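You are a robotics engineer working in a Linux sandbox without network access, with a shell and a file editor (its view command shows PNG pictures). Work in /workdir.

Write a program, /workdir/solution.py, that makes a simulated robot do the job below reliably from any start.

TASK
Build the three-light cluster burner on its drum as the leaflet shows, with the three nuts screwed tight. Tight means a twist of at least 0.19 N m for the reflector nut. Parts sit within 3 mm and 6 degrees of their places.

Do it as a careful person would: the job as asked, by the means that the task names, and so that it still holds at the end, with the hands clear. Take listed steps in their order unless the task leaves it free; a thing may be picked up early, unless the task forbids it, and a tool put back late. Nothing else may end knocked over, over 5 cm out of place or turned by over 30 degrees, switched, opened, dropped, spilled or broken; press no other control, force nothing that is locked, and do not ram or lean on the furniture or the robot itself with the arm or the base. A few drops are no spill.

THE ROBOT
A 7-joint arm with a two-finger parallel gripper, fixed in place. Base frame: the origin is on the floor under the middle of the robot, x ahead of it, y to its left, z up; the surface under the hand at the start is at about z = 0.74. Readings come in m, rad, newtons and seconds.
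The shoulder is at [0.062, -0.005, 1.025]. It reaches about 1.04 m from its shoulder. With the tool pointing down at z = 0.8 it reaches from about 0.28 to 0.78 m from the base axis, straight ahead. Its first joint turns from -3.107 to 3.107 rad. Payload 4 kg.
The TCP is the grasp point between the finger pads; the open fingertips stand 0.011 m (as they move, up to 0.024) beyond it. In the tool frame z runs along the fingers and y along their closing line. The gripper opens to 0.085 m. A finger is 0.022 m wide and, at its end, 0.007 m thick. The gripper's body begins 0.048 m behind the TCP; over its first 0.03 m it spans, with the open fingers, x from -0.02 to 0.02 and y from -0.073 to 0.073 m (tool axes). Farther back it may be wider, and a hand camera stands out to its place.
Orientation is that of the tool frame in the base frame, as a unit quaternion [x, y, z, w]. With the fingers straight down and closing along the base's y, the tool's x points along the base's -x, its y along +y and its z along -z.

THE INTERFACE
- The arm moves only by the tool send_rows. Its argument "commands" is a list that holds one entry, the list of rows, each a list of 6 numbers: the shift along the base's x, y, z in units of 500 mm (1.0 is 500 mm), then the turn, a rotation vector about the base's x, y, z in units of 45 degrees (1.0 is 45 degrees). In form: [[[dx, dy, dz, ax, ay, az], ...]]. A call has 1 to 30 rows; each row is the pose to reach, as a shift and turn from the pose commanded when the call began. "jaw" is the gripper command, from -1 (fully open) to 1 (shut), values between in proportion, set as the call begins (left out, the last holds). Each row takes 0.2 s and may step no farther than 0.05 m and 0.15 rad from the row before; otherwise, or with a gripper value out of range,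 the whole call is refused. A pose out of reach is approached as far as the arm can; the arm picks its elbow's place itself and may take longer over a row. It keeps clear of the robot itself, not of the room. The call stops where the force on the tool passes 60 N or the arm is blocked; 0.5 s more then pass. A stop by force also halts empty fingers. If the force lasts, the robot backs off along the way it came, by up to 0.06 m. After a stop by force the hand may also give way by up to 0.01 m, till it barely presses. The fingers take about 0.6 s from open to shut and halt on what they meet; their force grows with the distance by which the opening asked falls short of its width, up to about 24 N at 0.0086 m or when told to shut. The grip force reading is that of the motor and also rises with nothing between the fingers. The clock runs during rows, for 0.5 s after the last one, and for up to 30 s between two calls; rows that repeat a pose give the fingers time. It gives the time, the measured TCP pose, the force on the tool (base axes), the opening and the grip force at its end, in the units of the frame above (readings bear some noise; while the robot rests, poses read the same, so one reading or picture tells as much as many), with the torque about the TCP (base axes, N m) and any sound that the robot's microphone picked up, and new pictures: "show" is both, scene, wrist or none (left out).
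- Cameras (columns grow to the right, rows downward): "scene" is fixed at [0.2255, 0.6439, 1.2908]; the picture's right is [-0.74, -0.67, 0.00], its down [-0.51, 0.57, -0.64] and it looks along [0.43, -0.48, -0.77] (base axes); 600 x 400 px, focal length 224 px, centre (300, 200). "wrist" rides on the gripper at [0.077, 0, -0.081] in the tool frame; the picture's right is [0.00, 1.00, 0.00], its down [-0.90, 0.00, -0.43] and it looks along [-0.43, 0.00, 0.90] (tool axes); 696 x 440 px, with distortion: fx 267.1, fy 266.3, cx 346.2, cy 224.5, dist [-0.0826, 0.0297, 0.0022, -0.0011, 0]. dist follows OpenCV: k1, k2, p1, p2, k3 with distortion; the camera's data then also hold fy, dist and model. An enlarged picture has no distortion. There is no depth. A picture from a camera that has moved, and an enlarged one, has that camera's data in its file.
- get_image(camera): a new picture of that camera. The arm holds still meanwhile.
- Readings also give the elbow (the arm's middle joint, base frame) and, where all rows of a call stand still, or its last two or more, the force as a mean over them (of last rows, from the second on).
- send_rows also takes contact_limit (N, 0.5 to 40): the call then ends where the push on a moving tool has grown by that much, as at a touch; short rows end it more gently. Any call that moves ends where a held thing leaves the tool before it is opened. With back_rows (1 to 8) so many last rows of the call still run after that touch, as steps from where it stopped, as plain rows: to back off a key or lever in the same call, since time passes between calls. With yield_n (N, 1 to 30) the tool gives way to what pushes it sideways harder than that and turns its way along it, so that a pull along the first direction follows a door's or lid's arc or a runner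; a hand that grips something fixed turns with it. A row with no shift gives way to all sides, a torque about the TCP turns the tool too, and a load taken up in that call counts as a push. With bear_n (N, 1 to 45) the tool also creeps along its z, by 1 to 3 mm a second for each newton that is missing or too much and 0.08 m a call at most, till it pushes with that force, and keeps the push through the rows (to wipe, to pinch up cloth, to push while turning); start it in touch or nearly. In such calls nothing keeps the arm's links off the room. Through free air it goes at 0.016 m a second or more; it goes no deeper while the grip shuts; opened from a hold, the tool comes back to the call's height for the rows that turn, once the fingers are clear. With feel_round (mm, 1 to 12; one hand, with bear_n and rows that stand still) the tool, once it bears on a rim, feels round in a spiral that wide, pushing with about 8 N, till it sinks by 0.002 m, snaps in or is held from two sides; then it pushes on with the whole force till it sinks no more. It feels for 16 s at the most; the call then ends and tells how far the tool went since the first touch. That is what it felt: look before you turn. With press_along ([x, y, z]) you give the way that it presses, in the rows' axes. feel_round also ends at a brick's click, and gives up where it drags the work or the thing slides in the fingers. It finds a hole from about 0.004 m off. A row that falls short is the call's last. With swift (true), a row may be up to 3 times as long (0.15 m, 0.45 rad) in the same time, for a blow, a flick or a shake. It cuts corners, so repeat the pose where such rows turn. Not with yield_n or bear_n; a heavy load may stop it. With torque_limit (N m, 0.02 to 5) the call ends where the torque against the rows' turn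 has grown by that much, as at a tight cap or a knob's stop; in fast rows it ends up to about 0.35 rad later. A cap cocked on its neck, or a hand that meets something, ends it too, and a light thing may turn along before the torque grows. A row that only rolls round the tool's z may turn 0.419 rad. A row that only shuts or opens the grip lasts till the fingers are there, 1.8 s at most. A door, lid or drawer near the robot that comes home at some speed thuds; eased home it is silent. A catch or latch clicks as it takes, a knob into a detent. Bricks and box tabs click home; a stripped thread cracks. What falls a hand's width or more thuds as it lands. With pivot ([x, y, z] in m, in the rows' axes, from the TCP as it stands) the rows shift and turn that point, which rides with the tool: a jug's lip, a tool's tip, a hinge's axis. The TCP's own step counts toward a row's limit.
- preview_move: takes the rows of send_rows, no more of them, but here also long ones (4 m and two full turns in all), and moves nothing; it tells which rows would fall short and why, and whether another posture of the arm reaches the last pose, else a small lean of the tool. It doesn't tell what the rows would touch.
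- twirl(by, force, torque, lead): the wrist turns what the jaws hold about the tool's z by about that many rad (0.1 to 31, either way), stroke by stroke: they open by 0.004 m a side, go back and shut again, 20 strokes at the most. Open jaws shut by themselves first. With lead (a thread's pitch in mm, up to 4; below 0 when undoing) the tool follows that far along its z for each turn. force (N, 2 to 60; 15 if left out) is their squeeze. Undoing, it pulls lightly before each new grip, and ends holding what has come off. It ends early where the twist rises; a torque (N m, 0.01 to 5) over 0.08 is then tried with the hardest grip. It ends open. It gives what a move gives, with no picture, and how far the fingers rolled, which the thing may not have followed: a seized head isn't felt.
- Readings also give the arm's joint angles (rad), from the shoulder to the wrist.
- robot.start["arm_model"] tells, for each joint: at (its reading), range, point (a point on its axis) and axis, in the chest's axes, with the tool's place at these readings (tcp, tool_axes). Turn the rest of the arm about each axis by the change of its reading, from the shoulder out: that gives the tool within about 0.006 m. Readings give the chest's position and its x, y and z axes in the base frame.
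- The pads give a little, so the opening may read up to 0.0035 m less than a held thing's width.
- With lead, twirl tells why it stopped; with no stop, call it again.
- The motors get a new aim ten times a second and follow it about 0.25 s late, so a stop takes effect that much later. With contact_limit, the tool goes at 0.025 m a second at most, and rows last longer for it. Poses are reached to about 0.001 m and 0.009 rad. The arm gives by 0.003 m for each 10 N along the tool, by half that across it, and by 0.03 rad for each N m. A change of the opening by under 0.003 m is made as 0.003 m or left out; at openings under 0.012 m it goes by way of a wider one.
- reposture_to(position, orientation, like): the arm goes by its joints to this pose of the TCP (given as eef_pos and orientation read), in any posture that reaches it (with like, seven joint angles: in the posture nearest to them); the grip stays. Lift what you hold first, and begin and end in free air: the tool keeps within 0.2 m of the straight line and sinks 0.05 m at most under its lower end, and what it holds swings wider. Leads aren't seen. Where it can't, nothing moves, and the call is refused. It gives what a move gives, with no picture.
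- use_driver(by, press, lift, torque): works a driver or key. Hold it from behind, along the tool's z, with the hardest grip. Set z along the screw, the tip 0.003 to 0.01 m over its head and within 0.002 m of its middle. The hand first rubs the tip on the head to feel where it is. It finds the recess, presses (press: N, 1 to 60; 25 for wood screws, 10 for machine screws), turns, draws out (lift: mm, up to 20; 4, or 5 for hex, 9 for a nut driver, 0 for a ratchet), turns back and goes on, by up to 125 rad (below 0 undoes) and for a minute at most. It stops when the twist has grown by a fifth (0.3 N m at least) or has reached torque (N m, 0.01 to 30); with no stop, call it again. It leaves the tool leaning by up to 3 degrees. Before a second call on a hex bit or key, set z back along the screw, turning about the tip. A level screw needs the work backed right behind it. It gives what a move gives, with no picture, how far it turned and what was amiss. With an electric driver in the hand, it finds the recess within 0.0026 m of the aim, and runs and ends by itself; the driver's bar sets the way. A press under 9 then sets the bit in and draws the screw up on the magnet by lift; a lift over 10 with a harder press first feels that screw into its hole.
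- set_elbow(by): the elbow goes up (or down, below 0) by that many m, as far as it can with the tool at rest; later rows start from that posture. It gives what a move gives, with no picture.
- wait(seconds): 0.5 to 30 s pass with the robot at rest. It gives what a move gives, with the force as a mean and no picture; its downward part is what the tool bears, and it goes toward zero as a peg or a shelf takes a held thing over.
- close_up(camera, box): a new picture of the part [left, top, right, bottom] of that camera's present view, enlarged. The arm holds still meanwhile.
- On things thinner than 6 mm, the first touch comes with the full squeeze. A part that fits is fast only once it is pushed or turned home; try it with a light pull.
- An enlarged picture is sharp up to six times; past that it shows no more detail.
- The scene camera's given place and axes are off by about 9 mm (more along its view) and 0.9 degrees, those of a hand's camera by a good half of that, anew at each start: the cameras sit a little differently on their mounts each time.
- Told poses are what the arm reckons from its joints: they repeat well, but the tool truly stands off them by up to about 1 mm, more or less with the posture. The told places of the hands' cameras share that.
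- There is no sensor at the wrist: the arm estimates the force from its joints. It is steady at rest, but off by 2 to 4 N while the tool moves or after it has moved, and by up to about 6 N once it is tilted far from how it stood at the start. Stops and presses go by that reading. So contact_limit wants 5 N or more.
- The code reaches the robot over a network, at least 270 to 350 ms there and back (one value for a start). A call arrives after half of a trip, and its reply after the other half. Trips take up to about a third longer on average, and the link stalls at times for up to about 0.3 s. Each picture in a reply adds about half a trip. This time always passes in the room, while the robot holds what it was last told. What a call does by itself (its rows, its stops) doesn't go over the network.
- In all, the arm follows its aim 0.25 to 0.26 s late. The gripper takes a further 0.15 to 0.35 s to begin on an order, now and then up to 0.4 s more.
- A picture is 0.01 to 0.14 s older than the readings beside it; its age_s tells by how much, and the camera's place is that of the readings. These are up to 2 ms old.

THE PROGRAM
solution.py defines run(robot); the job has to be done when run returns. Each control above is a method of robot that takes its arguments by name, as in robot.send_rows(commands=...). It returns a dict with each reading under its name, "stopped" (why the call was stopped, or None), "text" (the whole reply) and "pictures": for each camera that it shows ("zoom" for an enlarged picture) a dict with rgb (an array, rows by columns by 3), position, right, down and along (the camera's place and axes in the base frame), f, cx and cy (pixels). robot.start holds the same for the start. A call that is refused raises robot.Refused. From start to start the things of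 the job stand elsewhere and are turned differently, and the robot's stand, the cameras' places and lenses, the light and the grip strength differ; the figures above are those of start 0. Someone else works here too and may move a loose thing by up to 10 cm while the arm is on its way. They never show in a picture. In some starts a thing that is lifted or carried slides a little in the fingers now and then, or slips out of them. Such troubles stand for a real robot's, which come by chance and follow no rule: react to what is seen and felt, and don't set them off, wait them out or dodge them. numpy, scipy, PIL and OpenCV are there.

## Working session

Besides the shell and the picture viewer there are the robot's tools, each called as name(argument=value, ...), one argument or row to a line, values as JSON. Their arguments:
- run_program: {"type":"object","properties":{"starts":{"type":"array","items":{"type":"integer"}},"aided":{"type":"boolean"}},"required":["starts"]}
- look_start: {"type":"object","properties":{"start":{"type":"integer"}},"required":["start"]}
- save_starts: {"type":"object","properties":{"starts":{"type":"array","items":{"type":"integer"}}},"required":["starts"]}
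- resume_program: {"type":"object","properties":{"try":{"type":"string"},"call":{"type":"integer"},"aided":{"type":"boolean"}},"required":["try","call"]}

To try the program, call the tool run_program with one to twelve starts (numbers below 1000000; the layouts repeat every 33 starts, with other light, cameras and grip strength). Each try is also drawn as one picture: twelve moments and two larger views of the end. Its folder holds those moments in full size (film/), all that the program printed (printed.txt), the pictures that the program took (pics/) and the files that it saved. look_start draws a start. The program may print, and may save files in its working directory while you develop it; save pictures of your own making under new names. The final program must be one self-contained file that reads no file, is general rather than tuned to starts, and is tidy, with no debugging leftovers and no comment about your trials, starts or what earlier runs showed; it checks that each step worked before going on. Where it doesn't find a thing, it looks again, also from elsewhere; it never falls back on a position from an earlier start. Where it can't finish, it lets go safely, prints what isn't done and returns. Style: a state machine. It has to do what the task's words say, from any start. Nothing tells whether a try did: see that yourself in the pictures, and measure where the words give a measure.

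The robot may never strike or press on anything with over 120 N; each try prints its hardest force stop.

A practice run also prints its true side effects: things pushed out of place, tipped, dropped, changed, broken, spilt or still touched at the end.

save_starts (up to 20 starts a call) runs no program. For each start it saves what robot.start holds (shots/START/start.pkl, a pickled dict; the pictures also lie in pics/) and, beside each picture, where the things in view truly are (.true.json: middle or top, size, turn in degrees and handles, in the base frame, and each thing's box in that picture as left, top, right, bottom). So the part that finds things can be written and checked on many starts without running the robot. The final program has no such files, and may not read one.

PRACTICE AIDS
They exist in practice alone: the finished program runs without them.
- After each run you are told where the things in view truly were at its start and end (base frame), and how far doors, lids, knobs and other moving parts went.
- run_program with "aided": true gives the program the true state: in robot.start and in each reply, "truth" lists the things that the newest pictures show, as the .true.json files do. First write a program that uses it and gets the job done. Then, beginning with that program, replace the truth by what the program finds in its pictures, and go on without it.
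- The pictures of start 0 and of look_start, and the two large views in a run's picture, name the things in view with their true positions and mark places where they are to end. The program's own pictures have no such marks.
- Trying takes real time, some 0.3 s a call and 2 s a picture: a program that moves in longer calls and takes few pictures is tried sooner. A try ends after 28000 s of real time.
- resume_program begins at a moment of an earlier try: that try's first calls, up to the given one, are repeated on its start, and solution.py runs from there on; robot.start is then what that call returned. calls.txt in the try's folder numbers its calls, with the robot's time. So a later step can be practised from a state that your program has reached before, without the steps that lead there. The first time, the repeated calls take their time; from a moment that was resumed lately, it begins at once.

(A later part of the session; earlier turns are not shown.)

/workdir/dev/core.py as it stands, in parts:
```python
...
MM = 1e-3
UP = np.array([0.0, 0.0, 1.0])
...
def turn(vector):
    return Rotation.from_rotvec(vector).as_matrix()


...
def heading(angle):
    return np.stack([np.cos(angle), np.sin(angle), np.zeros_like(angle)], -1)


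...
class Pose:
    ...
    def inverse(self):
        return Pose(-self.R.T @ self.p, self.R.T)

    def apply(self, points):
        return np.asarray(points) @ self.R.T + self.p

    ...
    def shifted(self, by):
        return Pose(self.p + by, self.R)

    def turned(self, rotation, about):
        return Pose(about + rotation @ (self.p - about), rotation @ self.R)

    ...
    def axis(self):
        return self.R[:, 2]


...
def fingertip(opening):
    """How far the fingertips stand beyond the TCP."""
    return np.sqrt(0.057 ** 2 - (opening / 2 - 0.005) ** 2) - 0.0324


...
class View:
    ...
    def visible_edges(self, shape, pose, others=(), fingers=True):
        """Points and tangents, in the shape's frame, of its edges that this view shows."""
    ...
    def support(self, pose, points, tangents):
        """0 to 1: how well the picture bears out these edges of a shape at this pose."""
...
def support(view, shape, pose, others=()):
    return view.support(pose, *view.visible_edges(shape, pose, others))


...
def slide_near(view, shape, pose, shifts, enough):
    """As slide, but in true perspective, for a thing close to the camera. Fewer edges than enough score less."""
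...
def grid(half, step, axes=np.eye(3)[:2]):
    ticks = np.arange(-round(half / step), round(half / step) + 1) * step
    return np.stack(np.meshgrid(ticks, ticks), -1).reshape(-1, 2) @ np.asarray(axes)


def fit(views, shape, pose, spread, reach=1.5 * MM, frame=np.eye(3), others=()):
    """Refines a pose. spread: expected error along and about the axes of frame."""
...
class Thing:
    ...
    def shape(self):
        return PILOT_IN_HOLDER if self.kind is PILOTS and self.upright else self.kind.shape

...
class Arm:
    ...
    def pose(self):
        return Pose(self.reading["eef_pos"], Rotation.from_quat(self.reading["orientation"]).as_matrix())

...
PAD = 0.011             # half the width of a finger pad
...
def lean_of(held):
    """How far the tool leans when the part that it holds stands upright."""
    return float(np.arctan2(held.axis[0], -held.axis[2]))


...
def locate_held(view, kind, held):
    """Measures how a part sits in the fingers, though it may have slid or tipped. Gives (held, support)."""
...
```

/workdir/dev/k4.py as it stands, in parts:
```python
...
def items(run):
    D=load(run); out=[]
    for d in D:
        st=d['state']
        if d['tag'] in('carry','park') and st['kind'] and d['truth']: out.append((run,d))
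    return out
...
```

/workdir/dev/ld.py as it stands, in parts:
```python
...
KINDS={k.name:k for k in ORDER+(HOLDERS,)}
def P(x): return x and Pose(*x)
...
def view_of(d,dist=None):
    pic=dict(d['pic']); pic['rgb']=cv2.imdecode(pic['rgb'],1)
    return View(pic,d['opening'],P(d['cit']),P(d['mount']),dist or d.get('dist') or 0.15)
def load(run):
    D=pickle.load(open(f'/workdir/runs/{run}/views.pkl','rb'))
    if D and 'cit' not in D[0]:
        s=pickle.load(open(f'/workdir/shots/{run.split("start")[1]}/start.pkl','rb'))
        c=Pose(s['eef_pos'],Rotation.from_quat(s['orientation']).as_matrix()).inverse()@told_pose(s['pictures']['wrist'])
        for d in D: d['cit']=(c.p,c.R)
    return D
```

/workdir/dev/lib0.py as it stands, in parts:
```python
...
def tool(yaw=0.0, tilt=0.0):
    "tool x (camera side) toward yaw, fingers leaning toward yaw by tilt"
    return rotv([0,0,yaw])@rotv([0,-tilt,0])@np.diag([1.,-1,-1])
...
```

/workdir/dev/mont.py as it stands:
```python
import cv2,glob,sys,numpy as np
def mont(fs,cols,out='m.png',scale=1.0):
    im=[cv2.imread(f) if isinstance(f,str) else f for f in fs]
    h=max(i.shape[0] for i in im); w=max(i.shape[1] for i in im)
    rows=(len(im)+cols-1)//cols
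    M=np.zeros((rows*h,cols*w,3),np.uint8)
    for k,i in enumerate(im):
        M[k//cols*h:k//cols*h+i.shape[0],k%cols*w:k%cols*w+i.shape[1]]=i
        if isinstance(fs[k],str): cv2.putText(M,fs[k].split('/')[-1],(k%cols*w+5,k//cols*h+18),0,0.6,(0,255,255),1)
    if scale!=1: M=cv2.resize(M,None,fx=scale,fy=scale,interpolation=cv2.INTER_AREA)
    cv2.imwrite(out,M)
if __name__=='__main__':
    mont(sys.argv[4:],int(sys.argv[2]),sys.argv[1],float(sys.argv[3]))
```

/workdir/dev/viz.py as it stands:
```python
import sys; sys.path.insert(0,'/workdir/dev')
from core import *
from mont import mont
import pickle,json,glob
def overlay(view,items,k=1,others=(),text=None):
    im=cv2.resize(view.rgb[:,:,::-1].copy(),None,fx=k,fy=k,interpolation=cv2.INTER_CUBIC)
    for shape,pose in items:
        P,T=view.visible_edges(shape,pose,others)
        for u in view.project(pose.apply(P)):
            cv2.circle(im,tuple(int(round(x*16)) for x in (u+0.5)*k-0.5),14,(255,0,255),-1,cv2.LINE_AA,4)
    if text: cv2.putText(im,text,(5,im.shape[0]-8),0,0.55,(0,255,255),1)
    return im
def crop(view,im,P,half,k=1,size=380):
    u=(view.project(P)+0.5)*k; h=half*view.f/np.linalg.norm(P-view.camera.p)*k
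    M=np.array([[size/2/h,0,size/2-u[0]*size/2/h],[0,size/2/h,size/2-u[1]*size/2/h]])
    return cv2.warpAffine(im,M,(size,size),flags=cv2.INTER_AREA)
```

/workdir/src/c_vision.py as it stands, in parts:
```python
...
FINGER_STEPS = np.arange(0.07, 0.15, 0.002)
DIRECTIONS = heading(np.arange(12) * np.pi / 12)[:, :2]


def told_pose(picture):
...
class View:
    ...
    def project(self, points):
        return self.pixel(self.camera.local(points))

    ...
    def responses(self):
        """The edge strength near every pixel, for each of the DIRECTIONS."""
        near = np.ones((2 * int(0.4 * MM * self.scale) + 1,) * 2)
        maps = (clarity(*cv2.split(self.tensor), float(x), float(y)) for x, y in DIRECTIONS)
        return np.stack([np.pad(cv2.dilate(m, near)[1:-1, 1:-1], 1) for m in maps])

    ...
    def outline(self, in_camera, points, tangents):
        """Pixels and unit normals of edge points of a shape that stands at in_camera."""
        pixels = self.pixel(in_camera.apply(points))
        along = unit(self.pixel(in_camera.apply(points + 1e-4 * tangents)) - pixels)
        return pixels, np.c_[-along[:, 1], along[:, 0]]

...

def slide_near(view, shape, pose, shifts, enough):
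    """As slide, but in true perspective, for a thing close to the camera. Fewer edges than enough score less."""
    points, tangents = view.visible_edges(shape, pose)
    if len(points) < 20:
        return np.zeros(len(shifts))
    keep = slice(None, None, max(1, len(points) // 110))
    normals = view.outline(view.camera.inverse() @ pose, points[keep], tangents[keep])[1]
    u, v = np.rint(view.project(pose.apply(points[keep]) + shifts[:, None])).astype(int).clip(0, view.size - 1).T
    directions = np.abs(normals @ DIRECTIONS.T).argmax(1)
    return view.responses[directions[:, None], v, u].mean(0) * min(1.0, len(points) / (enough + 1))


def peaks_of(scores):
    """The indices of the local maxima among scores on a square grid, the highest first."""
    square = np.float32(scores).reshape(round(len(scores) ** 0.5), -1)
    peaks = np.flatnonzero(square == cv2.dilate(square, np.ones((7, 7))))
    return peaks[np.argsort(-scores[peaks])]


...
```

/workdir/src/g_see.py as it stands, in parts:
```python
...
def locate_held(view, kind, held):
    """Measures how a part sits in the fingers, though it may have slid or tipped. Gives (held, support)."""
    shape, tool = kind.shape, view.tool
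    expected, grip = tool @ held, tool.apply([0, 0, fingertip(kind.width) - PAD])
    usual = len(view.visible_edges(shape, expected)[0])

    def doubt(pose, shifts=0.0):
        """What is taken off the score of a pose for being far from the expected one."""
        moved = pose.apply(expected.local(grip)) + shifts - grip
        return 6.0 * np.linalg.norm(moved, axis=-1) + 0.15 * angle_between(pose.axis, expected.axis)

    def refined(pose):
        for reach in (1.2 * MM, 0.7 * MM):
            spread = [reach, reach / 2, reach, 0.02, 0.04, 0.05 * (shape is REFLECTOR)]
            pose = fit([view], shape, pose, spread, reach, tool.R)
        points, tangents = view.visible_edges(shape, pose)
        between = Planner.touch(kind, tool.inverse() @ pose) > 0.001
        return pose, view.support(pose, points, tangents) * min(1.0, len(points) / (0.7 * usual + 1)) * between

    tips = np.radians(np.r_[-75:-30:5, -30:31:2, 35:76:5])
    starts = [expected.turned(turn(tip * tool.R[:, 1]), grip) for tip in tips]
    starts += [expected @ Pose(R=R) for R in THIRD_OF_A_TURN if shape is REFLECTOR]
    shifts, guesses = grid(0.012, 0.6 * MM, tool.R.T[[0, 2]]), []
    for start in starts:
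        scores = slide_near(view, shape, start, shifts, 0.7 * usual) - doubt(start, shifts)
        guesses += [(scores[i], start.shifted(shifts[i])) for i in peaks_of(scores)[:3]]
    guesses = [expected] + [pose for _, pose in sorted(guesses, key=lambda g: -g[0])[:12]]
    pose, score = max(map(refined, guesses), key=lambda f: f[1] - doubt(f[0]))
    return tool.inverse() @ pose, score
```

```bash
cd /workdir; cat dev/ld.py dev/k3.py dev/k4.py dev/hooks.py dev/lg.sh dev/sv.py dev/mk.sh dev/build.sh; ls; ls runs 2>/dev/null | tail -40
```

```text
import sys; sys.path.insert(0,'/workdir/dev')
from viz import *
import core
KINDS={k.name:k for k in ORDER+(HOLDERS,)}
def P(x): return x and Pose(*x)
def world_of(st):
    w=World(); w.table=st['table']; w.drum=P(st['drum']); w.boards=[Board(P(p),h) for p,h in st['boards']]
    w.loose=[Thing(KINDS[n],P(p),l,s,0,su) for n,p,l,s,su in st['loose']]
    for s,f in zip(w.seats,st['filled']): s.filled=f
    return w
def view_of(d,dist=None):
    pic=dict(d['pic']); pic['rgb']=cv2.imdecode(pic['rgb'],1)
    return View(pic,d['opening'],P(d['cit']),P(d['mount']),dist or d.get('dist') or 0.15)
def load(run):
    D=pickle.load(open(f'/workdir/runs/{run}/views.pkl','rb'))
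    if D and 'cit' not in D[0]:
        s=pickle.load(open(f'/workdir/shots/{run.split("start")[1]}/start.pkl','rb'))
        c=Pose(s['eef_pos'],Rotation.from_quat(s['orientation']).as_matrix()).inverse()@told_pose(s['pictures']['wrist'])
        for d in D: d['cit']=(c.p,c.R)
    return D
from ld import *
def near(tr,name,p):
    c=[x for x in tr if name.split()[-1] in x['name']]
    return min(c,key=lambda x:np.linalg.norm(np.array(x['centre'])-p)) if c else None
ims=[]
for run in sys.argv[2:]:
    D=load(run); print(run)
    for d in D:
        st=d['state']
        if d['tag'] in('carry','park') and st['kind'] and sys.argv[1] in st['kind'] and d['truth']:
            k=KINDS[st['kind']]; v=view_of(d,0.13); e=P(st['held'])
            if run.endswith('13'): e=e
            held,sc=locate_held(v,k,e); part=v.tool@held
            m=part.apply(UP*k.shape.height/2); t=near(d['truth'],k.name,m)
            me=(v.tool@e).apply(UP*k.shape.height/2)
            print('  ',d['n'],k.name[:6],'lean %.0f'%np.degrees(lean_of(e)),'exp err',np.round((me-t['centre'])@v.tool.R*1e3,1),'held err',np.round((m-t['centre'])@v.tool.R*1e3,1),'tilt exp %.0f got %.0f true %s'%(np.degrees(np.arccos((v.tool@e).axis[2])),np.degrees(np.arccos(part.axis[2])),t['tilt']),'sc %.2f'%sc)
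            ims.append(crop(v,overlay(v,[(k.shape,part)]),m,k.shape.height*0.8,size=300)); cv2.putText(ims[-1],run[-2:]+' %d'%d['n'],(5,18),0,0.6,(0,255,255),1)
while len(ims)%5: ims.append(ims[0]*0)
cv2.imwrite('/workdir/m.png',np.vstack([np.hstack(ims[i:i+5]) for i in range(0,len(ims),5)]))
from ld import *
import importlib
from multiprocessing import Pool
def near(tr,name,p):
    c=[x for x in tr if name.split()[-1] in x['name']]
    return min(c,key=lambda x:np.linalg.norm(np.array(x['centre'])-p)) if c else None
def items(run):
    D=load(run); out=[]
    for d in D:
        st=d['state']
        if d['tag'] in('carry','park') and st['kind'] and d['truth']: out.append((run,d))
    return out
def work(a):
    run,d=a; cv2.setNumThreads(1)
    st=d['state']; k=KINDS[st['kind']]; v=view_of(d,0.13); e=P(st['held'])
    t=near(d['truth'],k.name,(v.tool@e).apply(UP*k.shape.height/2))
    # reference: fit started from the true middle
    m=(v.tool@e).apply(UP*k.shape.height/2); ref=(v.tool@e).shifted(t['centre']-m)
    def rf(q):
        q=fit([v],k.shape,q,[1*MM,1*MM,1*MM,.02,.05,.05*(k is REFLECTORS)],1.2*MM,v.tool.R)
        return fit([v],k.shape,q,[.5*MM,.5*MM,.5*MM,.02,.05,0],0.7*MM,v.tool.R)
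    c=[rf(ref.shifted(x)) for x in grid(1.5*MM,1.5*MM,v.tool.R.T[[0,2]])]+[rf(v.tool@e)]
    ref=max(c,key=lambda q:support(v,k.shape,q)-10*np.linalg.norm(q.apply(UP*k.shape.height/2)-t['centre']))
    rng=np.random.default_rng(d['n']); res=[]
    grip=v.tool.apply([0,0,fingertip(k.width)-PAD])
    for sh,rot in ((0,0),(3.5,0),(-3.5,0),(6,0),(2,9),(-2,-9),(3,25)):
        g=ref.turned(turn(np.radians(rot)*v.tool.R[:,1]),grip).shifted(sh*MM*UP+rng.normal(size=3)*0.4*MM)
        h,sc=locate_held(v,k,v.tool.inverse()@g); q=v.tool@h
        res.append((gap_xy(q.p,ref.p)*1e3,(q.p-ref.p)[2]*1e3,np.degrees(angle_between(q.axis,ref.axis))))
    return run,d['n'],k.name,np.degrees(lean_of(e)),support(v,k.shape,ref),np.array(res)
if __name__=='__main__':
    import os
    if 'X' in os.environ: exec(os.environ['X'])
    A=[x for r in sys.argv[2:] for x in items(r) if sys.argv[1] in x[1]['state']['kind'] or sys.argv[1]=='all']
    with Pool(2) as p: R=p.map(work,A)
    for name in KINDS:
        r=np.array([x[5] for x in R if x[2]==name])
        if len(r):
            bad=(r[...,0]>1.2)|(r[...,2]>4)
            print(name,len(r),'bad',bad.sum(0),'rms xy',np.round(np.sqrt((r[...,0]**2).mean(0)),2),'z',np.round(np.sqrt((r[...,1]**2).mean(0)),2))
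    for x in R:
        r=x[5]; bad=(r[:,0]>1.2)|(r[:,2]>4)
        if bad.any(): print(x[0][-2:],x[1],x[2][:6],'lean %.0f sc %.2f'%(x[3],x[4]),[(i,np.round(r[i],1).tolist()) for i in np.flatnonzero(bad).tolist()])


# ---------------- development hooks
import pickle as _pk, time as _tm
def _mm(v): return np.round(np.asarray(v,float)*1e3,1).tolist()
class _Rec:
    def __init__(s,r): s.r=r; s.D=[]; s.tag=''; s.n=0; s.job=None; s.log=open('log.txt','w')
    def p(s,*a): print(*a,file=s.log,flush=True)
    def __getattr__(s,k):
        f=getattr(s.r,k)
        if k in('start','Refused'): return f
        def g(**a):
            try: r=f(**a)
            except s.r.Refused as e: s.p('   REFUSED',k,str(e)[:200]); s.n+=1; raise
            s.n+=1
            if k=='close_up':
                import copy
                j=s.job; pic=dict(r['pictures']['zoom']); pic['rgb']=cv2.imencode('.png',pic['rgb'])[1]
                s.D.append(dict(tag=s.tag,pic=pic,opening=j.arm.opening,truth=r.get('truth'),n=s.n,mount=(j.arm.mount.p,j.arm.mount.R),cit=(j.arm.camera.p,j.arm.camera.R),state=_dump(j)))
            elif k=='twirl': s.p('   twirl',s.n,'t%.0f'%r['time'],a,'z',_mm(r['eef_pos'][2]-s.job.world.table-fingertip(0.026)),r['stopped'],[x for x in r['text'].split('\n') if 'roll' in x or 'sound' in x or 'stroke' in x],np.round(r['joint angles'],1).tolist())
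            elif r.get('stopped') or 'out of reach' in r['text'] or 'sound' in r['text'] or 'feel_round' in a:
                s.p('   call',s.n,k,{x:y for x,y in a.items() if x!='commands'},'|',[x for x in r['text'].split('\n') if not x.startswith(('eef_pos','orientation','elbow','chest','moment'))])
            return r
        return g
def _dump(j):
    P=lambda q: q and (q.p,q.R)
    w=j.world
    return dict(table=w.table,drum=P(w.drum),boards=[(P(b.pose),b.half) for b in w.boards],loose=[(t.kind.name,P(t.pose),t.level,t.score,t.sure) for t in w.loose],
        filled=[s.filled for s in w.seats],seat=j.seat and w.seats.index(j.seat),held=P(j.hand.held),kind=j.hand.kind and j.hand.kind.name,thing=j.thing and (j.thing.kind.name,P(j.thing.pose)))
def _wrap(name,fmt,R):
    f=globals()[name]
    def g(*a,**k):
        r=f(*a,**k); R.p('   '+name,fmt(r,*a)); return r
    globals()[name]=g
def run(robot):
    R=_Rec(robot); j=R.job=Job(R)
    _wrap('locate_held',lambda r,v,k,h:(_mm(r[0].p-h.p),np.round(np.degrees(turn_of(r[0].R@h.R.T)),1).tolist(),round(r[1],2),'open',_mm(j.arm.opening)),R)
    _wrap('locate_burner',lambda r,v,w,d,*a:(_mm(r[0].p-d.p),round(float(np.degrees(turn_of(r[0].R@d.R.T))[2]),1),round(r[1],2)),R)
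    _wrap('height_on_seat',lambda r,*a:r and (_mm(r[0]),round(r[1],2)),R)
    low=j.hand.lower
    def lower(q,**k):
        r=low(q,**k); R.p('   lower',k,'short',_mm(r),'xy',_mm((j.arm.pose.p-q.p)[:2]),'F',j.arm.reading['force']); return r
    j.hand.lower=lower
    rt=j.retry
    def retry(st,why):
        R.p('   RETRY',why); return rt(st,why)
    j.retry=retry
    un=j.hand.untangle
    def untangle():
        f=lambda: (np.round(j.arm.reading['joint angles'],1).tolist(),'t%.0f'%j.arm.reading['time'])
        a=f(); un(); R.p('   untangle',a,f())
    j.hand.untangle=untangle
    ob=Finder.observe
    def observe(f,wanted=None):
        old=list(f.world.loose); t0=_tm.process_time(); ob(f,wanted); new=[t for t in f.world.loose if t not in old]
        R.p('   observe %.0fs'%(_tm.process_time()-t0),'gone',len([t for t in old if t not in f.world.loose]),[(t.kind.name[:6],np.round(t.middle*1e3).astype(int).tolist(),'' if t.upright else 'tilt%.0f'%np.degrees(np.arccos(t.pose.axis[2])),round(float(t.score),2),'' if t.sure else '?') for t in new],wanted and new and _mm(min((t.middle-wanted.middle for t in new),key=np.linalg.norm)))
    Finder.observe=observe
    state=j.get_ready
    try:
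        while state:
            R.tag=state.__name__
            x=''
            if R.tag=='pick': x='%s at %s lean %.0f tilt %.0f open %.0f cost %.1f'%(j.thing.kind.name,_mm(j.thing.middle),np.degrees(lean_of(j.grasp.held)),np.degrees(np.arcsin(j.grasp.pose.R[2,0])),j.grasp.opening*1e3,j.grasp.cost)
            if R.tag=='take_stock' and j.world.drum: x='mount %s drum %s boards %s'%(_mm(j.arm.mount.p),_mm(j.world.drum.p),[(_mm(b.pose.p[:2]),_mm(b.half)) for b in j.world.boards])
            R.p(R.tag,'n',R.n,'t%.0f'%j.arm.reading['time'],np.round(j.arm.reading['joint angles'],1).tolist() if R.tag in('pick','insert','choose') else '',x)
            if STOP_AT(j,R.tag): break
            state=state()
    finally: _pk.dump(R.D,open('views.pkl','wb'))
STOP_AT=lambda j,tag: False
#!/bin/bash
# dev/lg.sh RUN FROM_PATTERN LINES
sed -n "/$2/,\$p" /workdir/runs/$1/log.txt | sed "s/np.float64//g; s/'time: [0-9.]*', //; s/'joint angles: [^']*', //; s/'grasp_force: [^']*', //; s/'stopped: stopped in row \([0-9]*\): the force on the tool changed.*/contact row \1/; s/ mount .*//" | cut -c1-${4:-200} | head -$3
# sv.py RUN n1 n2 ... : montage of recorded views
from ld import *
D=load(sys.argv[1]); ims=[]
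for n in map(int,sys.argv[2:]):
    d=min(D,key=lambda d:abs(d['n']-n)); v=view_of(d)
    im=cv2.resize(v.rgb[:,:,::-1],(600,int(600*v.size[1]/v.size[0])),interpolation=cv2.INTER_AREA).copy()
    cv2.putText(im,'%d %s'%(d['n'],d['tag']),(5,18),0,0.6,(0,255,255),1); ims.append(im)
    print(d['n'],d['tag'],[(x['name'][-6:],x['centre'],x['tilt']) for x in d['truth'] if x['centre'][2]>0.83 and 'leaf' not in x['name']] if d['truth'] else '')
h=max(i.shape[0] for i in ims); ims=[np.pad(i,((0,h-i.shape[0]),(0,0),(0,0))) for i in ims]
if len(ims)%2: ims.append(ims[0]*0)
cv2.imwrite('/workdir/m.png',np.vstack([np.hstack(ims[i:i+2]) for i in range(0,len(ims),2)]))
#!/bin/bash
# dev/mk.sh [extra python line] : solution.py with development hooks
cd /workdir; dev/build.sh; cat dev/core.py dev/hooks.py > solution.py; [ -n "$1" ] && echo "$1" >> solution.py; python -c "import solution"
#!/bin/bash
cd /workdir; cat src/[a-y]_*.py > dev/core.py
dev
m.png
m2.png
pics
runs
shots
solution.py
src
start0
tab.py
tmp
014_start2
014_start3
015_start11
015_start24
015_start27
015_start30
016_start27
017_start30
018_start11
019_start11
020_start0
020_start13
020_start22
020_start26
020_start27
020_start28
021_start10
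021_start12
021_start13
021_start14
021_start26
021_start27
021_start28
021_start4
021_start5
021_start6
021_start7
021_start8
022_start10
022_start12
022_start15
022_start16
022_start17
022_start18
022_start19
022_start20
022_start21
022_start28
022_start6
022_start8
```

```bash
cd /workdir/dev; cat > k5.py <<'EOF'
from ld import *
def near(tr,name,p):
    c=[x for x in tr if name.split()[-1] in x['name']]
    return min(c,key=lambda x:np.linalg.norm(np.array(x['centre'])-p)) if c else None
ims=[]
for run in sys.argv[1:]:
    D=load(run); print(run)
    first=None
    for d in D:
        st=d['state']
        if d['tag'] in('carry','park') and st['kind']=='mantle' and d['truth'] and lean_of(P(st['held']))>0.6:
            k=KINDS[st['kind']]; v=view_of(d,0.13); e=P(st['held']); tool=v.tool
            if first is None: first=e
            ex=tool@first; grip=tool.apply([0,0,fingertip(k.width)-PAD])
            t=near(d['truth'],k.name,ex.apply(UP*0.02))
            print(d['n'],'lean',np.degrees(lean_of(first)),'true tilt',t['tilt'],'usual',len(v.visible_edges(k.shape,ex)[0]))
            for tip in range(-20,21,4):
                s=ex.turned(turn(np.radians(tip)*tool.R[:,1]),grip); sh=grid(0.008,0.5*MM,tool.R.T[[0,2]])
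                sc=slide_near(v,k.shape,s,sh,0); q=s.shifted(sh[sc.argmax()])
                q=fit([v],k.shape,q,[1*MM,.5*MM,1*MM,.02,.005,0],0.8*MM,tool.R)
                pts,tg=v.visible_edges(k.shape,q); su=v.support(q,pts,tg)
                print('   tip',tip,'tilt %.0f'%np.degrees(np.arccos(q.axis[2])),'n',len(pts),'sup %.2f'%su,'ev %.1f'%((su-0.2)*len(pts)),'err',np.round((q.apply(UP*0.02)-t['centre'])@tool.R*1e3,1))
            ims.append(crop(v,v.rgb[:,:,::-1].copy(),ex.apply(UP*0.02),0.03,size=500))
            break
cv2.imwrite('/workdir/m.png',np.hstack(ims))
EOF
python k5.py 022_start19 022_start8 021_start27 020_start0
```

```text
022_start19
316 lean 98.14850554373092 true tilt 96 usual 171
   tip -20 tilt 115 n 149 sup 0.37 ev 25.1 err [-0.2 -0.4  1.1]
   tip -16 tilt 111 n 160 sup 0.40 ev 31.9 err [-5.4 -0.3  5.4]
   tip -12 tilt 107 n 153 sup 0.46 ev 39.8 err [-0.1 -0.5  0.3]
   tip -8 tilt 103 n 160 sup 0.52 ev 51.8 err [-0.1 -0.5  0.5]
   tip -4 tilt 99 n 159 sup 0.59 ev 62.0 err [ 0.1 -0.5  0.3]
   tip 0 tilt 96 n 159 sup 0.58 ev 60.0 err [ 0.4 -0.5 -0. ]
   tip 4 tilt 92 n 155 sup 0.50 ev 47.0 err [ 0.8 -0.6 -0.7]
   tip 8 tilt 87 n 154 sup 0.43 ev 35.5 err [ 0.5 -0.7 -0.7]
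   tip 12 tilt 83 n 153 sup 0.46 ev 39.9 err [ 0.1 -0.5  2.3]
   tip 16 tilt 79 n 151 sup 0.44 ev 36.2 err [ 0.9 -0.5  0.9]
   tip 20 tilt 75 n 147 sup 0.42 ev 33.0 err [ 0.5 -0.6  2.6]
022_start8
322 lean 60.760802025483265 true tilt 1 usual 148
   tip -20 tilt 20 n 156 sup 0.53 ev 50.7 err [-3.  -0.1 -2.6]
   tip -16 tilt 16 n 154 sup 0.49 ev 45.3 err [-6.2 -0.4  3.6]
   tip -12 tilt 12 n 151 sup 0.50 ev 44.6 err [-4.7 -0.4  2.2]
   tip -8 tilt 8 n 149 sup 0.53 ev 48.7 err [-3.9 -0.2  1.3]
   tip -4 tilt 4 n 146 sup 0.56 ev 52.6 err [-3.7 -0.3  2.1]
   tip 0 tilt 0 n 147 sup 0.65 ev 66.5 err [-1.8 -0.1 -0. ]
   tip 4 tilt 3 n 145 sup 0.63 ev 62.1 err [-0.6 -0.1 -1.5]
   tip 8 tilt 8 n 126 sup 0.55 ev 44.6 err [ 2.7 -0.4 -6.2]
   tip 12 tilt 12 n 117 sup 0.64 ev 51.9 err [-2.  -0.5  2.6]
   tip 16 tilt 16 n 112 sup 0.64 ev 49.1 err [-1.  -0.2  1.3]
   tip 20 tilt 20 n 71 sup 0.67 ev 33.5 err [-0.6 -0.1  1.5]
021_start27
348 lean 60.59582051432907 true tilt 1 usual 143
   tip -20 tilt 20 n 154 sup 0.49 ev 45.3 err [-1.4 -0.4  0.6]
   tip -16 tilt 16 n 151 sup 0.52 ev 48.3 err [-0.7 -0.3  0. ]
   tip -12 tilt 12 n 153 sup 0.53 ev 50.8 err [-1.1 -0.3  0.4]
   tip -8 tilt 8 n 143 sup 0.57 ev 52.5 err [-0.5 -0.3 -0.2]
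   tip -4 tilt 4 n 144 sup 0.60 ev 57.3 err [-0.5 -0.3  0.5]
   tip 0 tilt 1 n 145 sup 0.65 ev 65.4 err [-0.3 -0.3  0.3]
   tip 4 tilt 4 n 141 sup 0.62 ev 59.6 err [ 0.5 -0.2 -0.8]
   tip 8 tilt 8 n 123 sup 0.56 ev 43.9 err [ 2.3 -0.1 -3.6]
   tip 12 tilt 12 n 116 sup 0.65 ev 51.9 err [-1.7 -0.   5. ]
   tip 16 tilt 16 n 108 sup 0.67 ev 50.9 err [ 0.5 -0.1  1.1]
   tip 20 tilt 20 n 65 sup 0.67 ev 30.7 err [-0.2 -0.5  3.4]
020_start0
330 lean 59.97930784647733 true tilt 1 usual 145
   tip -20 tilt 20 n 146 sup 0.52 ev 47.0 err [0.3 0.4 3. ]
   tip -16 tilt 16 n 151 sup 0.49 ev 43.6 err [0.6 0.2 1.9]
   tip -12 tilt 12 n 147 sup 0.56 ev 52.5 err [0.2 0.2 3.3]
   tip -8 tilt 8 n 144 sup 0.56 ev 51.8 err [1.1 0.2 2.4]
   tip -4 tilt 4 n 143 sup 0.58 ev 54.8 err [1.1 0.2 2.1]
   tip 0 tilt 1 n 144 sup 0.63 ev 61.4 err [1.8 0.3 1.1]
   tip 4 tilt 4 n 126 sup 0.57 ev 46.4 err [2.4 0.3 0.4]
   tip 8 tilt 8 n 117 sup 0.57 ev 43.5 err [2.3 0.3 0.9]
   tip 12 tilt 12 n 114 sup 0.66 ev 52.9 err [2.  0.4 4.2]
   tip 16 tilt 16 n 73 sup 0.67 ev 34.1 err [2.1 0.3 3.1]
   tip 20 tilt 20 n 60 sup 0.65 ev 27.1 err [2.4 0.4 3.5]
```

View /workdir/m.png

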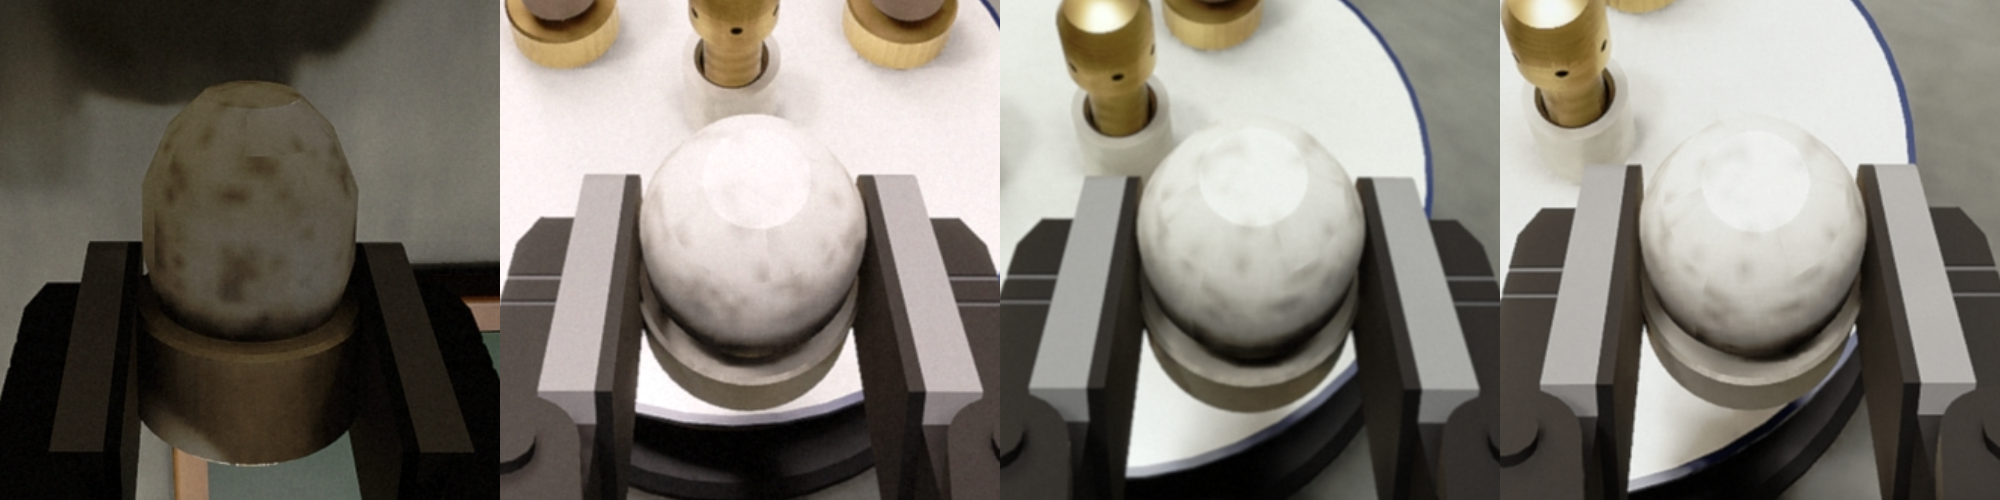

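```bash
cd /workdir; cp -r src /tmp/src_before_023; python - <<'EOF'
import re
p='src/c_vision.py'; s=open(p).read()
old=s[s.index('def slide_near'):s.index('def peaks_of')]
new='''def weighed(score, share):
    """A score for the edges in view, if they are only this share of what should be seen."""
    return CHANCE + (score - CHANCE) * min(share, 1.15)


def slide_near(view, shape, pose, shifts, usual):
    """As slide, but in true perspective, for a thing close to the camera that usually shows so many edge points."""
    points, tangents = view.visible_edges(shape, pose)
    if len(points) < 20:
        return np.zeros(len(shifts))
    keep = slice(None, None, max(1, len(points) // 110))
    normals = view.outline(view.camera.inverse() @ pose, points[keep], tangents[keep])[1]
    u, v = np.rint(view.project(pose.apply(points[keep]) + shifts[:, None])).astype(int).clip(0, view.size - 1).T
    directions = np.abs(normals @ DIRECTIONS.T).argmax(1)
    return weighed(view.responses[directions[:, None], v, u].mean(0), len(points) / usual)


'''
s=s.replace(old,new)
s=s.replace('''DIRECTIONS = heading(np.arange(12) * np.pi / 12)[:, :2]
''','''DIRECTIONS = heading(np.arange(12) * np.pi / 12)[:, :2]
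CHANCE = 0.25           # what modelled edges score where they do not belong
''')
open(p,'w').write(s)
p='src/g_see.py'; s=open(p).read()
s=s.replace("usual = len(view.visible_edges(shape, expected)[0])","usual = max(len(view.visible_edges(shape, expected)[0]), 20)")
s=s.replace("view.support(pose, points, tangents) * min(1.0, len(points) / (0.7 * usual + 1)) * between","weighed(view.support(pose, points, tangents), len(points) / usual) * between")
s=s.replace("shifts, 0.7 * usual)","shifts, usual)")
open(p,'w').write(s)
EOF
dev/build.sh; cd dev; export OMP_NUM_THREADS=1; time python k4.py all 020_start0 020_start13 021_start27 022_start19 022_start8 022_start15 022_start21 2>&1 | cut -c1-220
```

```text
spacer sleeve 23 bad [0 0 0 0 0 1 0] rms xy [0.23 0.15 0.23 0.12 0.07 0.95 0.07] z [0.29 0.2  0.48 0.15 0.12 0.55 0.1 ]
reflector 8 bad [0 0 0 0 0 0 0] rms xy [0.03 0.05 0.04 0.05 0.04 0.27 0.05] z [0.18 0.31 0.18 0.28 0.29 0.49 0.24]
nut 23 bad [0 0 0 0 0 0 0] rms xy [0.28 0.23 0.42 0.24 0.27 0.48 0.33] z [0.33 0.26 0.46 0.27 0.3  0.55 0.35]
pilot tube 10 bad [1 1 1 1 1 2 2] rms xy [ 0.88  0.88  0.75  1.69  5.9  10.54 12.4 ] z [0.87 1.13 3.63 2.37 1.6  3.35 3.54]
nozzle 24 bad [0 0 0 0 0 0 0] rms xy [0.2  0.16 0.31 0.12 0.17 0.26 0.1 ] z [0.17 0.13 0.39 0.14 0.16 0.24 0.11]
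mantle 32 bad [ 0  0  0  3  9  7 12] rms xy [0.2  0.13 0.2  1.69 1.97 2.2  3.3 ] z [0.45 0.42 0.6  0.53 0.84 0.58 0.61]
t0 292 mantle lean -0 sc 0.65 [(4, [0.2, -1.7, 4.7]), (6, [0.2, -1.7, 4.8])]
t0 311 mantle lean 0 sc 0.61 [(4, [0.2, -1.6, 5.1]), (5, [0.2, -1.5, 4.9]), (6, [0.1, -1.5, 4.9])]
t0 330 mantle lean 60 sc 0.63 [(6, [6.6, 0.5, 14.6])]
13 262 pilot  lean 55 sc 0.75 [(6, [34.6, 9.4, 24.3])]
27 91 pilot  lean 54 sc 0.52 [(0, [2.8, -1.2, 2.2]), (1, [2.8, -0.8, 2.1]), (2, [2.2, -8.2, 3.4]), (3, [5.3, 6.3, 1.6]), (4, [18.6, 3.8, 9.9]), (5, [2.7, -1.7, 2.2]), (6, [18.5, 4.0, 9.8])]
27 348 mantle lean 61 sc 0.65 [(6, [9.2, 0.1, 19.0])]
19 206 pilot  lean 24 sc 0.51 [(5, [33.2, 8.4, 23.2])]
19 334 mantle lean 61 sc 0.61 [(6, [5.8, 1.3, 12.9])]
19 336 mantle lean 46 sc 0.71 [(3, [6.8, 2.2, 14.6]), (5, [7.3, 1.4, 16.0]), (6, [7.3, 1.4, 16.1])]
19 346 mantle lean 44 sc 0.75 [(4, [5.2, 0.1, 12.4]), (5, [4.1, -0.7, 9.5]), (6, [4.1, -0.9, 9.5])]
19 356 mantle lean 42 sc 0.74 [(3, [5.1, 0.5, 12.0]), (4, [5.1, 0.5, 12.0]), (5, [5.3, -0.7, 12.2]), (6, [4.0, -0.2, 9.5])]
19 366 mantle lean 42 sc 0.78 [(4, [5.0, 0.3, 11.9]), (5, [5.1, -0.3, 12.1]), (6, [5.0, 0.2, 11.9])]
19 376 mantle lean 42 sc 0.81 [(4, [4.8, 0.2, 11.3]), (5, [3.9, -0.4, 9.3]), (6, [4.8, 0.1, 11.3])]
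19 386 mantle lean 39 sc 0.77 [(3, [4.3, 0.7, 9.6]), (4, [3.8, 0.2, 8.7]), (5, [3.9, 0.3, 8.9]), (6, [4.3, 0.7, 9.8])]
t8 94 spacer lean 24 sc 0.76 [(5, [4.4, -2.3, 11.0])]
t8 322 mantle lean 61 sc 0.64 [(6, [6.0, 0.2, 12.6])]
15 301 mantle lean 3 sc 0.67 [(4, [2.8, 2.2, 9.8])]
21 301 mantle lean 3 sc 0.68 [(4, [0.7, -2.9, 6.1])]
real	6m29.959s
user	12m29.919s
sys	0m3.370s
```

```bash
cd /workdir/dev; export OMP_NUM_THREADS=1; python k3.py mantle 022_start19 022_start8 021_start27 020_start0 | grep -v "lean [0-9] "; python k3.py pilot 021_start27 022_start19 020_start13 020_start22 022_start8 022_start15 022_start21
```

```text
022_start19
   316 mantle lean 98 exp err [ 0.1 -0.4 -0.4] held err [ 0.2 -0.5  0.2] tilt exp 95 got 98 true 96 sc 0.57
   334 mantle lean 61 exp err [-0.3  0.5 -0.6] held err [-0.2  0.5  0.2] tilt exp 0 got 1 true 1 sc 0.61
   336 mantle lean 46 exp err [ 0.8 -0.2  2.1] held err [ 0.1 -0.3  0.6] tilt exp 0 got 15 true 14 sc 0.77
   346 mantle lean 44 exp err [ 1.  -0.1  3.4] held err [-0.1 -0.3  0. ] tilt exp 0 got 8 true 8 sc 0.78
   356 mantle lean 42 exp err [0.6 0.7 2. ] held err [0.3 0.4 0.6] tilt exp 0 got 10 true 10 sc 0.81
   366 mantle lean 42 exp err [0.3 0.1 1.5] held err [ 0.3 -0.2 -0.1] tilt exp 0 got 10 true 10 sc 0.82
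   376 mantle lean 42 exp err [0.9 0.3 2.1] held err [0.8 0.3 2. ] tilt exp 0 got 0 true 9 sc 0.77
   386 mantle lean 39 exp err [0.7 0.3 2.6] held err [0.4 0.3 1.2] tilt exp 0 got 0 true 9 sc 0.77
022_start8
   322 mantle lean 61 exp err [-1.4 -0.2 -1.2] held err [-1.4 -0.1 -0.6] tilt exp 0 got 2 true 1 sc 0.64
021_start27
   348 mantle lean 61 exp err [-0.2 -0.3 -0.2] held err [-0.  -0.3 -0.2] tilt exp 0 got 2 true 1 sc 0.66
020_start0
   292 mantle lean -0 exp err [0.6 0.7 0.9] held err [-0.2  1.   1.6] tilt exp 0 got 1 true 0 sc 0.64
   330 mantle lean 60 exp err [1.5 0.1 0.6] held err [1.9 0.3 1. ] tilt exp 0 got 1 true 1 sc 0.62
021_start27
   91 pilot  lean 54 exp err [-0.3 -0.3  0. ] held err [-2.1 -0.3 -0. ] tilt exp 0 got 2 true 0 sc 0.57
   233 pilot  lean 59 exp err [-0.5 -0.2 -0.7] held err [-1.1 -0.4  0.5] tilt exp 0 got 1 true 1 sc 0.76
022_start19
   206 pilot  lean 24 exp err [0.4 0.3 0.1] held err [-0.2 -0.1  1.1] tilt exp 0 got 1 true 1 sc 0.52
020_start13
   254 pilot  lean 54 exp err [ 0.3 -0.4  0.4] held err [-0.1 -0.3  0.5] tilt exp 0 got 0 true 0 sc 0.76
   262 pilot  lean 55 exp err [ 0.4 -1.5 -2.2] held err [-0.9 -1.2  1.4] tilt exp 0 got 1 true 1 sc 0.75
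020_start22
   212 pilot  lean 21 exp err [-1.   0.  -1.3] held err [-1.5  0.1  0.8] tilt exp 0 got 1 true 1 sc 0.67
022_start8
   211 pilot  lean 54 exp err [ 0.  -0.1 -1.1] held err [-2.4 -0.   1. ] tilt exp 0 got 0 true 0 sc 0.73
022_start15
   207 pilot  lean 54 exp err [-0.6  0.  -1.7] held err [-3.2  0.1  0.4] tilt exp 0 got 0 true 0 sc 0.76
022_start21
   207 pilot  lean 54 exp err [-0.1  0.4 -0.1] held err [-1.9  0.3  1.5] tilt exp 0 got 0 true 0 sc 0.73
```

View /workdir/m.png

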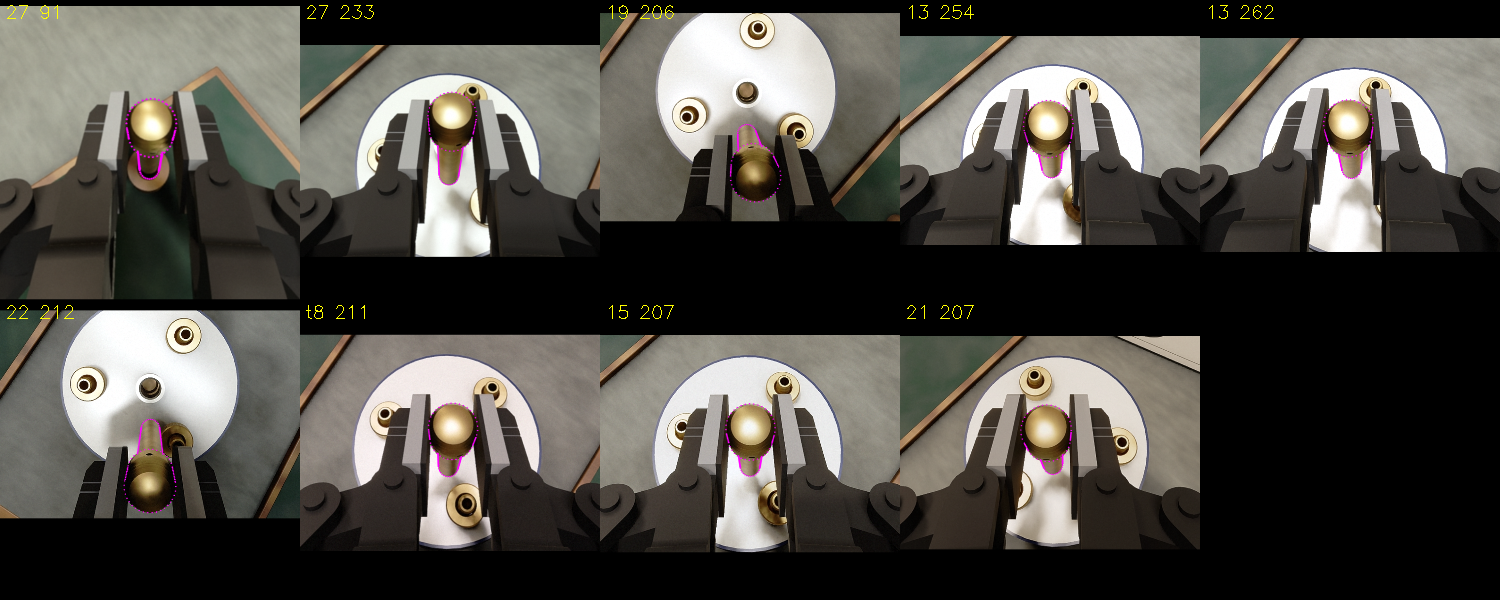

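```bash
cd /workdir/dev; cat > k6.py <<'EOF'
# k6.py: locate_held variants vs truth over all recorded first sightings
from ld import *
import os, glob
from multiprocessing import Pool
def near(tr,name,p):
    c=[x for x in tr if name.split()[-1] in x['name']]
    return min(c,key=lambda x:np.linalg.norm(np.array(x['centre'])-p)) if c else None
V={'old':lambda s,sh: s*min(1,sh/0.7),
   'cap1.15':lambda s,sh: .25+(s-.25)*min(sh,1.15),
   'cap1':lambda s,sh: .25+(s-.25)*min(sh,1.0),
   'cap.9':lambda s,sh: .25+(s-.25)*min(sh/0.9,1.0)}
def work(run):
    cv2.setNumThreads(1); out=[]; last=None
    for d in load(run):
        st=d['state']
        if d['tag']=='approach': last=None
        if d['tag'] in('carry','park') and st['kind'] and d['truth'] and last is None:
            last=1
            k=KINDS[st['kind']]; v=view_of(d,0.13); e=P(st['held']); r={}
            t=near(d['truth'],k.name,(v.tool@e).apply(UP*k.shape.height/2))
            for name,f in V.items():
                core.weighed=f
                h,sc=core.locate_held(v,k,e); q=v.tool@h; m=q.apply(UP*k.shape.height/2)-t['centre']
                r[name]=(np.hypot(*m[:2])*1e3,m[2]*1e3,np.degrees(np.arccos(q.axis[2]))-t['tilt'],sc)
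            q=v.tool@e; m=q.apply(UP*k.shape.height/2)-t['centre']
            r['exp']=(np.hypot(*m[:2])*1e3,m[2]*1e3,np.degrees(np.arccos(q.axis[2]))-t['tilt'],0)
            out.append((run,d['n'],k.name,np.degrees(lean_of(e)),r))
    return out
if __name__=='__main__':
    runs=[r.split('/')[-2] for r in sorted(glob.glob('/workdir/runs/02[12]_*/views.pkl'))]
    with Pool(2) as p: R=sum(p.map(work,runs,1),[])
    pickle.dump(R,open('/tmp/k6.pkl','wb'))
    for name in KINDS:
        rr=[x for x in R if x[2]==name]
        for var in list(V)+['exp'] if rr else []:
            a=np.array([x[4][var] for x in rr]); a[:,2]=np.minimum(abs(a[:,2]),abs(180-abs(a[:,2])))
            print(name[:6],len(a),var,'xy rms %.2f max %.1f | z rms %.2f max %.1f | tilt rms %.1f max %.0f'%(np.sqrt((a[:,0]**2).mean()),a[:,0].max(),np.sqrt((a[:,1]**2).mean()),abs(a[:,1]).max(),np.sqrt((a[:,2]**2).mean()),a[:,2].max()))
EOF
head -5 viz.py; export OMP_NUM_THREADS=1; time python k6.py
```

```text
import sys; sys.path.insert(0,'/workdir/dev')
from core import *
from mont import mont
import pickle,json,glob
def overlay(view,items,k=1,others=(),text=None):
spacer 57 old xy rms 0.89 max 1.9 | z rms 0.64 max 1.5 | tilt rms 0.5 max 1
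spacer 57 cap1.15 xy rms 0.94 max 2.2 | z rms 0.63 max 1.8 | tilt rms 1.0 max 5
spacer 57 cap1 xy rms 0.88 max 1.9 | z rms 0.60 max 1.4 | tilt rms 0.4 max 1
spacer 57 cap.9 xy rms 0.89 max 1.9 | z rms 0.62 max 1.5 | tilt rms 0.5 max 1
spacer 57 exp xy rms 0.79 max 1.7 | z rms 0.56 max 2.8 | tilt rms 0.4 max 2
reflec 19 old xy rms 0.70 max 1.6 | z rms 0.60 max 1.4 | tilt rms 0.4 max 1
reflec 19 cap1.15 xy rms 0.70 max 1.6 | z rms 0.60 max 1.4 | tilt rms 0.4 max 1
reflec 19 cap1 xy rms 0.70 max 1.6 | z rms 0.60 max 1.4 | tilt rms 0.4 max 1
reflec 19 cap.9 xy rms 0.70 max 1.6 | z rms 0.60 max 1.4 | tilt rms 0.4 max 1
reflec 19 exp xy rms 0.71 max 1.2 | z rms 0.40 max 1.2 | tilt rms 0.3 max 1
nut 57 old xy rms 0.98 max 1.9 | z rms 0.65 max 1.8 | tilt rms 0.5 max 1
nut 57 cap1.15 xy rms 1.02 max 2.1 | z rms 0.67 max 1.8 | tilt rms 0.5 max 1
nut 57 cap1 xy rms 1.02 max 2.1 | z rms 0.67 max 1.8 | tilt rms 0.5 max 1
nut 57 cap.9 xy rms 0.98 max 1.9 | z rms 0.65 max 1.8 | tilt rms 0.5 max 1
nut 57 exp xy rms 0.71 max 1.5 | z rms 0.40 max 1.1 | tilt rms 0.4 max 1
pilot  21 old xy rms 0.88 max 1.5 | z rms 1.81 max 4.1 | tilt rms 0.9 max 3
pilot  21 cap1.15 xy rms 0.90 max 1.5 | z rms 1.83 max 3.4 | tilt rms 0.9 max 3
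pilot  21 cap1 xy rms 0.89 max 1.5 | z rms 1.74 max 3.4 | tilt rms 0.9 max 3
pilot  21 cap.9 xy rms 0.88 max 1.5 | z rms 1.81 max 4.1 | tilt rms 0.9 max 3
pilot  21 exp xy rms 0.90 max 1.8 | z rms 0.34 max 0.7 | tilt rms 0.5 max 1
nozzle 57 old xy rms 0.88 max 2.4 | z rms 0.50 max 1.2 | tilt rms 0.7 max 4
nozzle 57 cap1.15 xy rms 0.87 max 2.4 | z rms 0.49 max 1.2 | tilt rms 0.7 max 4
nozzle 57 cap1 xy rms 0.88 max 2.4 | z rms 0.49 max 1.2 | tilt rms 0.7 max 4
nozzle 57 cap.9 xy rms 0.88 max 2.4 | z rms 0.50 max 1.2 | tilt rms 0.7 max 4
nozzle 57 exp xy rms 0.79 max 2.0 | z rms 0.43 max 1.0 | tilt rms 0.4 max 1
mantle 55 old xy rms 1.09 max 2.2 | z rms 0.60 max 1.3 | tilt rms 2.6 max 13
mantle 55 cap1.15 xy rms 1.09 max 2.2 | z rms 0.62 max 1.3 | tilt rms 1.0 max 2
mantle 55 cap1 xy rms 1.08 max 2.2 | z rms 0.61 max 1.3 | tilt rms 1.0 max 2
mantle 55 cap.9 xy rms 1.08 max 2.2 | z rms 0.58 max 1.3 | tilt rms 0.9 max 2
mantle 55 exp xy rms 0.83 max 1.8 | z rms 0.62 max 3.3 | tilt rms 0.4 max 1
real	7m55.123s
user	15m0.771s
sys	0m2.178s
```

```bash
cd /workdir; sed -i 's/min(share, 1.15)/min(share, 1.0)/' src/c_vision.py; python - <<'EOF'
import glob,re,ast
for f in sorted(glob.glob('/workdir/runs/02[12]_*/log.txt')):
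    L=open(f).read().split('\n'); out=[]
    st=''
    for l in L:
        if not l.startswith(' '): st=l.split(' ')[0:3]
        m=re.match(r'\s+observe \d+s gone (\d+) (\[.*\]) (None|\[.*)',l)
        if m and st[0]=='approach':
            n=l.count("('")
            if n<int(m.group(1)): out.append('drop@%s'%st[2])
        if 'RETRY' in l: out.append(l.strip()[6:]+'@'+st[2])
        if l.startswith('survey'): out.append('S@'+st[2])
    print(f.split('/')[-2],out, L[-2][:30])
EOF
```

```text
021_start10 ['S@3']    observe 2s gone 3 [('spacer
021_start12 ['S@3']    observe 5s gone 1 [('reflec
021_start13 ['S@2', 'drop@61', 'a part is not where it was@61'] withdraw n 332 t1363  
021_start14 ['S@2', 'it did not go on@90'] withdraw n 338 t1352  
021_start26 ['S@2', 'the fingers have lost the part@89', 'the fingers did not close on the part@136'] withdraw n 359 t1467  
021_start27 ['S@3', 'a pilot tube was put down for now@90', 'a part is not where it was@119', 'a part is not where it was@215'] withdraw n 360 t1459  
021_start28 ['S@3']    locate_burner ([0.0, 0.1, 0
021_start4 ['S@2'] withdraw n 328 t1365  
021_start5 ['S@2', 'the fingers did not close on the part@259'] withdraw n 350 t1397  
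021_start6 ['S@3'] approach n 62 t206  
021_start7 ['S@3'] withdraw n 327 t1373  
021_start8 ['S@3']    locate_burner ([-0.1, -0.1,
022_start10 ['S@3', 'drop@143', 'S@251', 'S@278', 'drop@304', 'a part is not where it was@304', 'S@311', 'it did not go on@348', 'it did not go on@361', 'it did not go on@372', 'it did not go on@383', 'it did not go on@394', 'it did not go on@405', 'it did not go on@416', 'it did not go on@426']    lower {} short 0.3 xy [0.1,
022_start12 ['S@3'] withdraw n 331 t1304  
022_start15 ['S@3'] withdraw n 330 t1268  
022_start16 ['S@3', 'drop@84', 'a part is not where it was@84', 'drop@179', 'S@264'] withdraw n 366 t1368  
022_start17 ['S@2', 'the fingers did not close on the part@47'] withdraw n 345 t1332  
022_start18 ['S@3', 'drop@43', 'a part is not where it was@43', 'it did not go on@246'] withdraw n 338 t1323  
022_start19 ['S@2', 'a mantle was put down for now@315', 'it did not go on@336', 'it did not go on@346', 'it did not go on@356', 'it did not go on@366', 'it did not go on@376'] withdraw n 401 t1495  
022_start20 ['S@3', 'the fingers have lost the part@151'] withdraw n 347 t1333  
022_start21 ['S@3'] withdraw n 332 t1302  
022_start28 ['S@3', 'a pilot tube was put down for now@94', 'a part is not where it was@215'] withdraw n 354 t1366  
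022_start6 ['S@3', 'the fingers did not close on the part@101'] withdraw n 341 t1328  
022_start8 ['S@3'] withdraw n 334 t1311  
```

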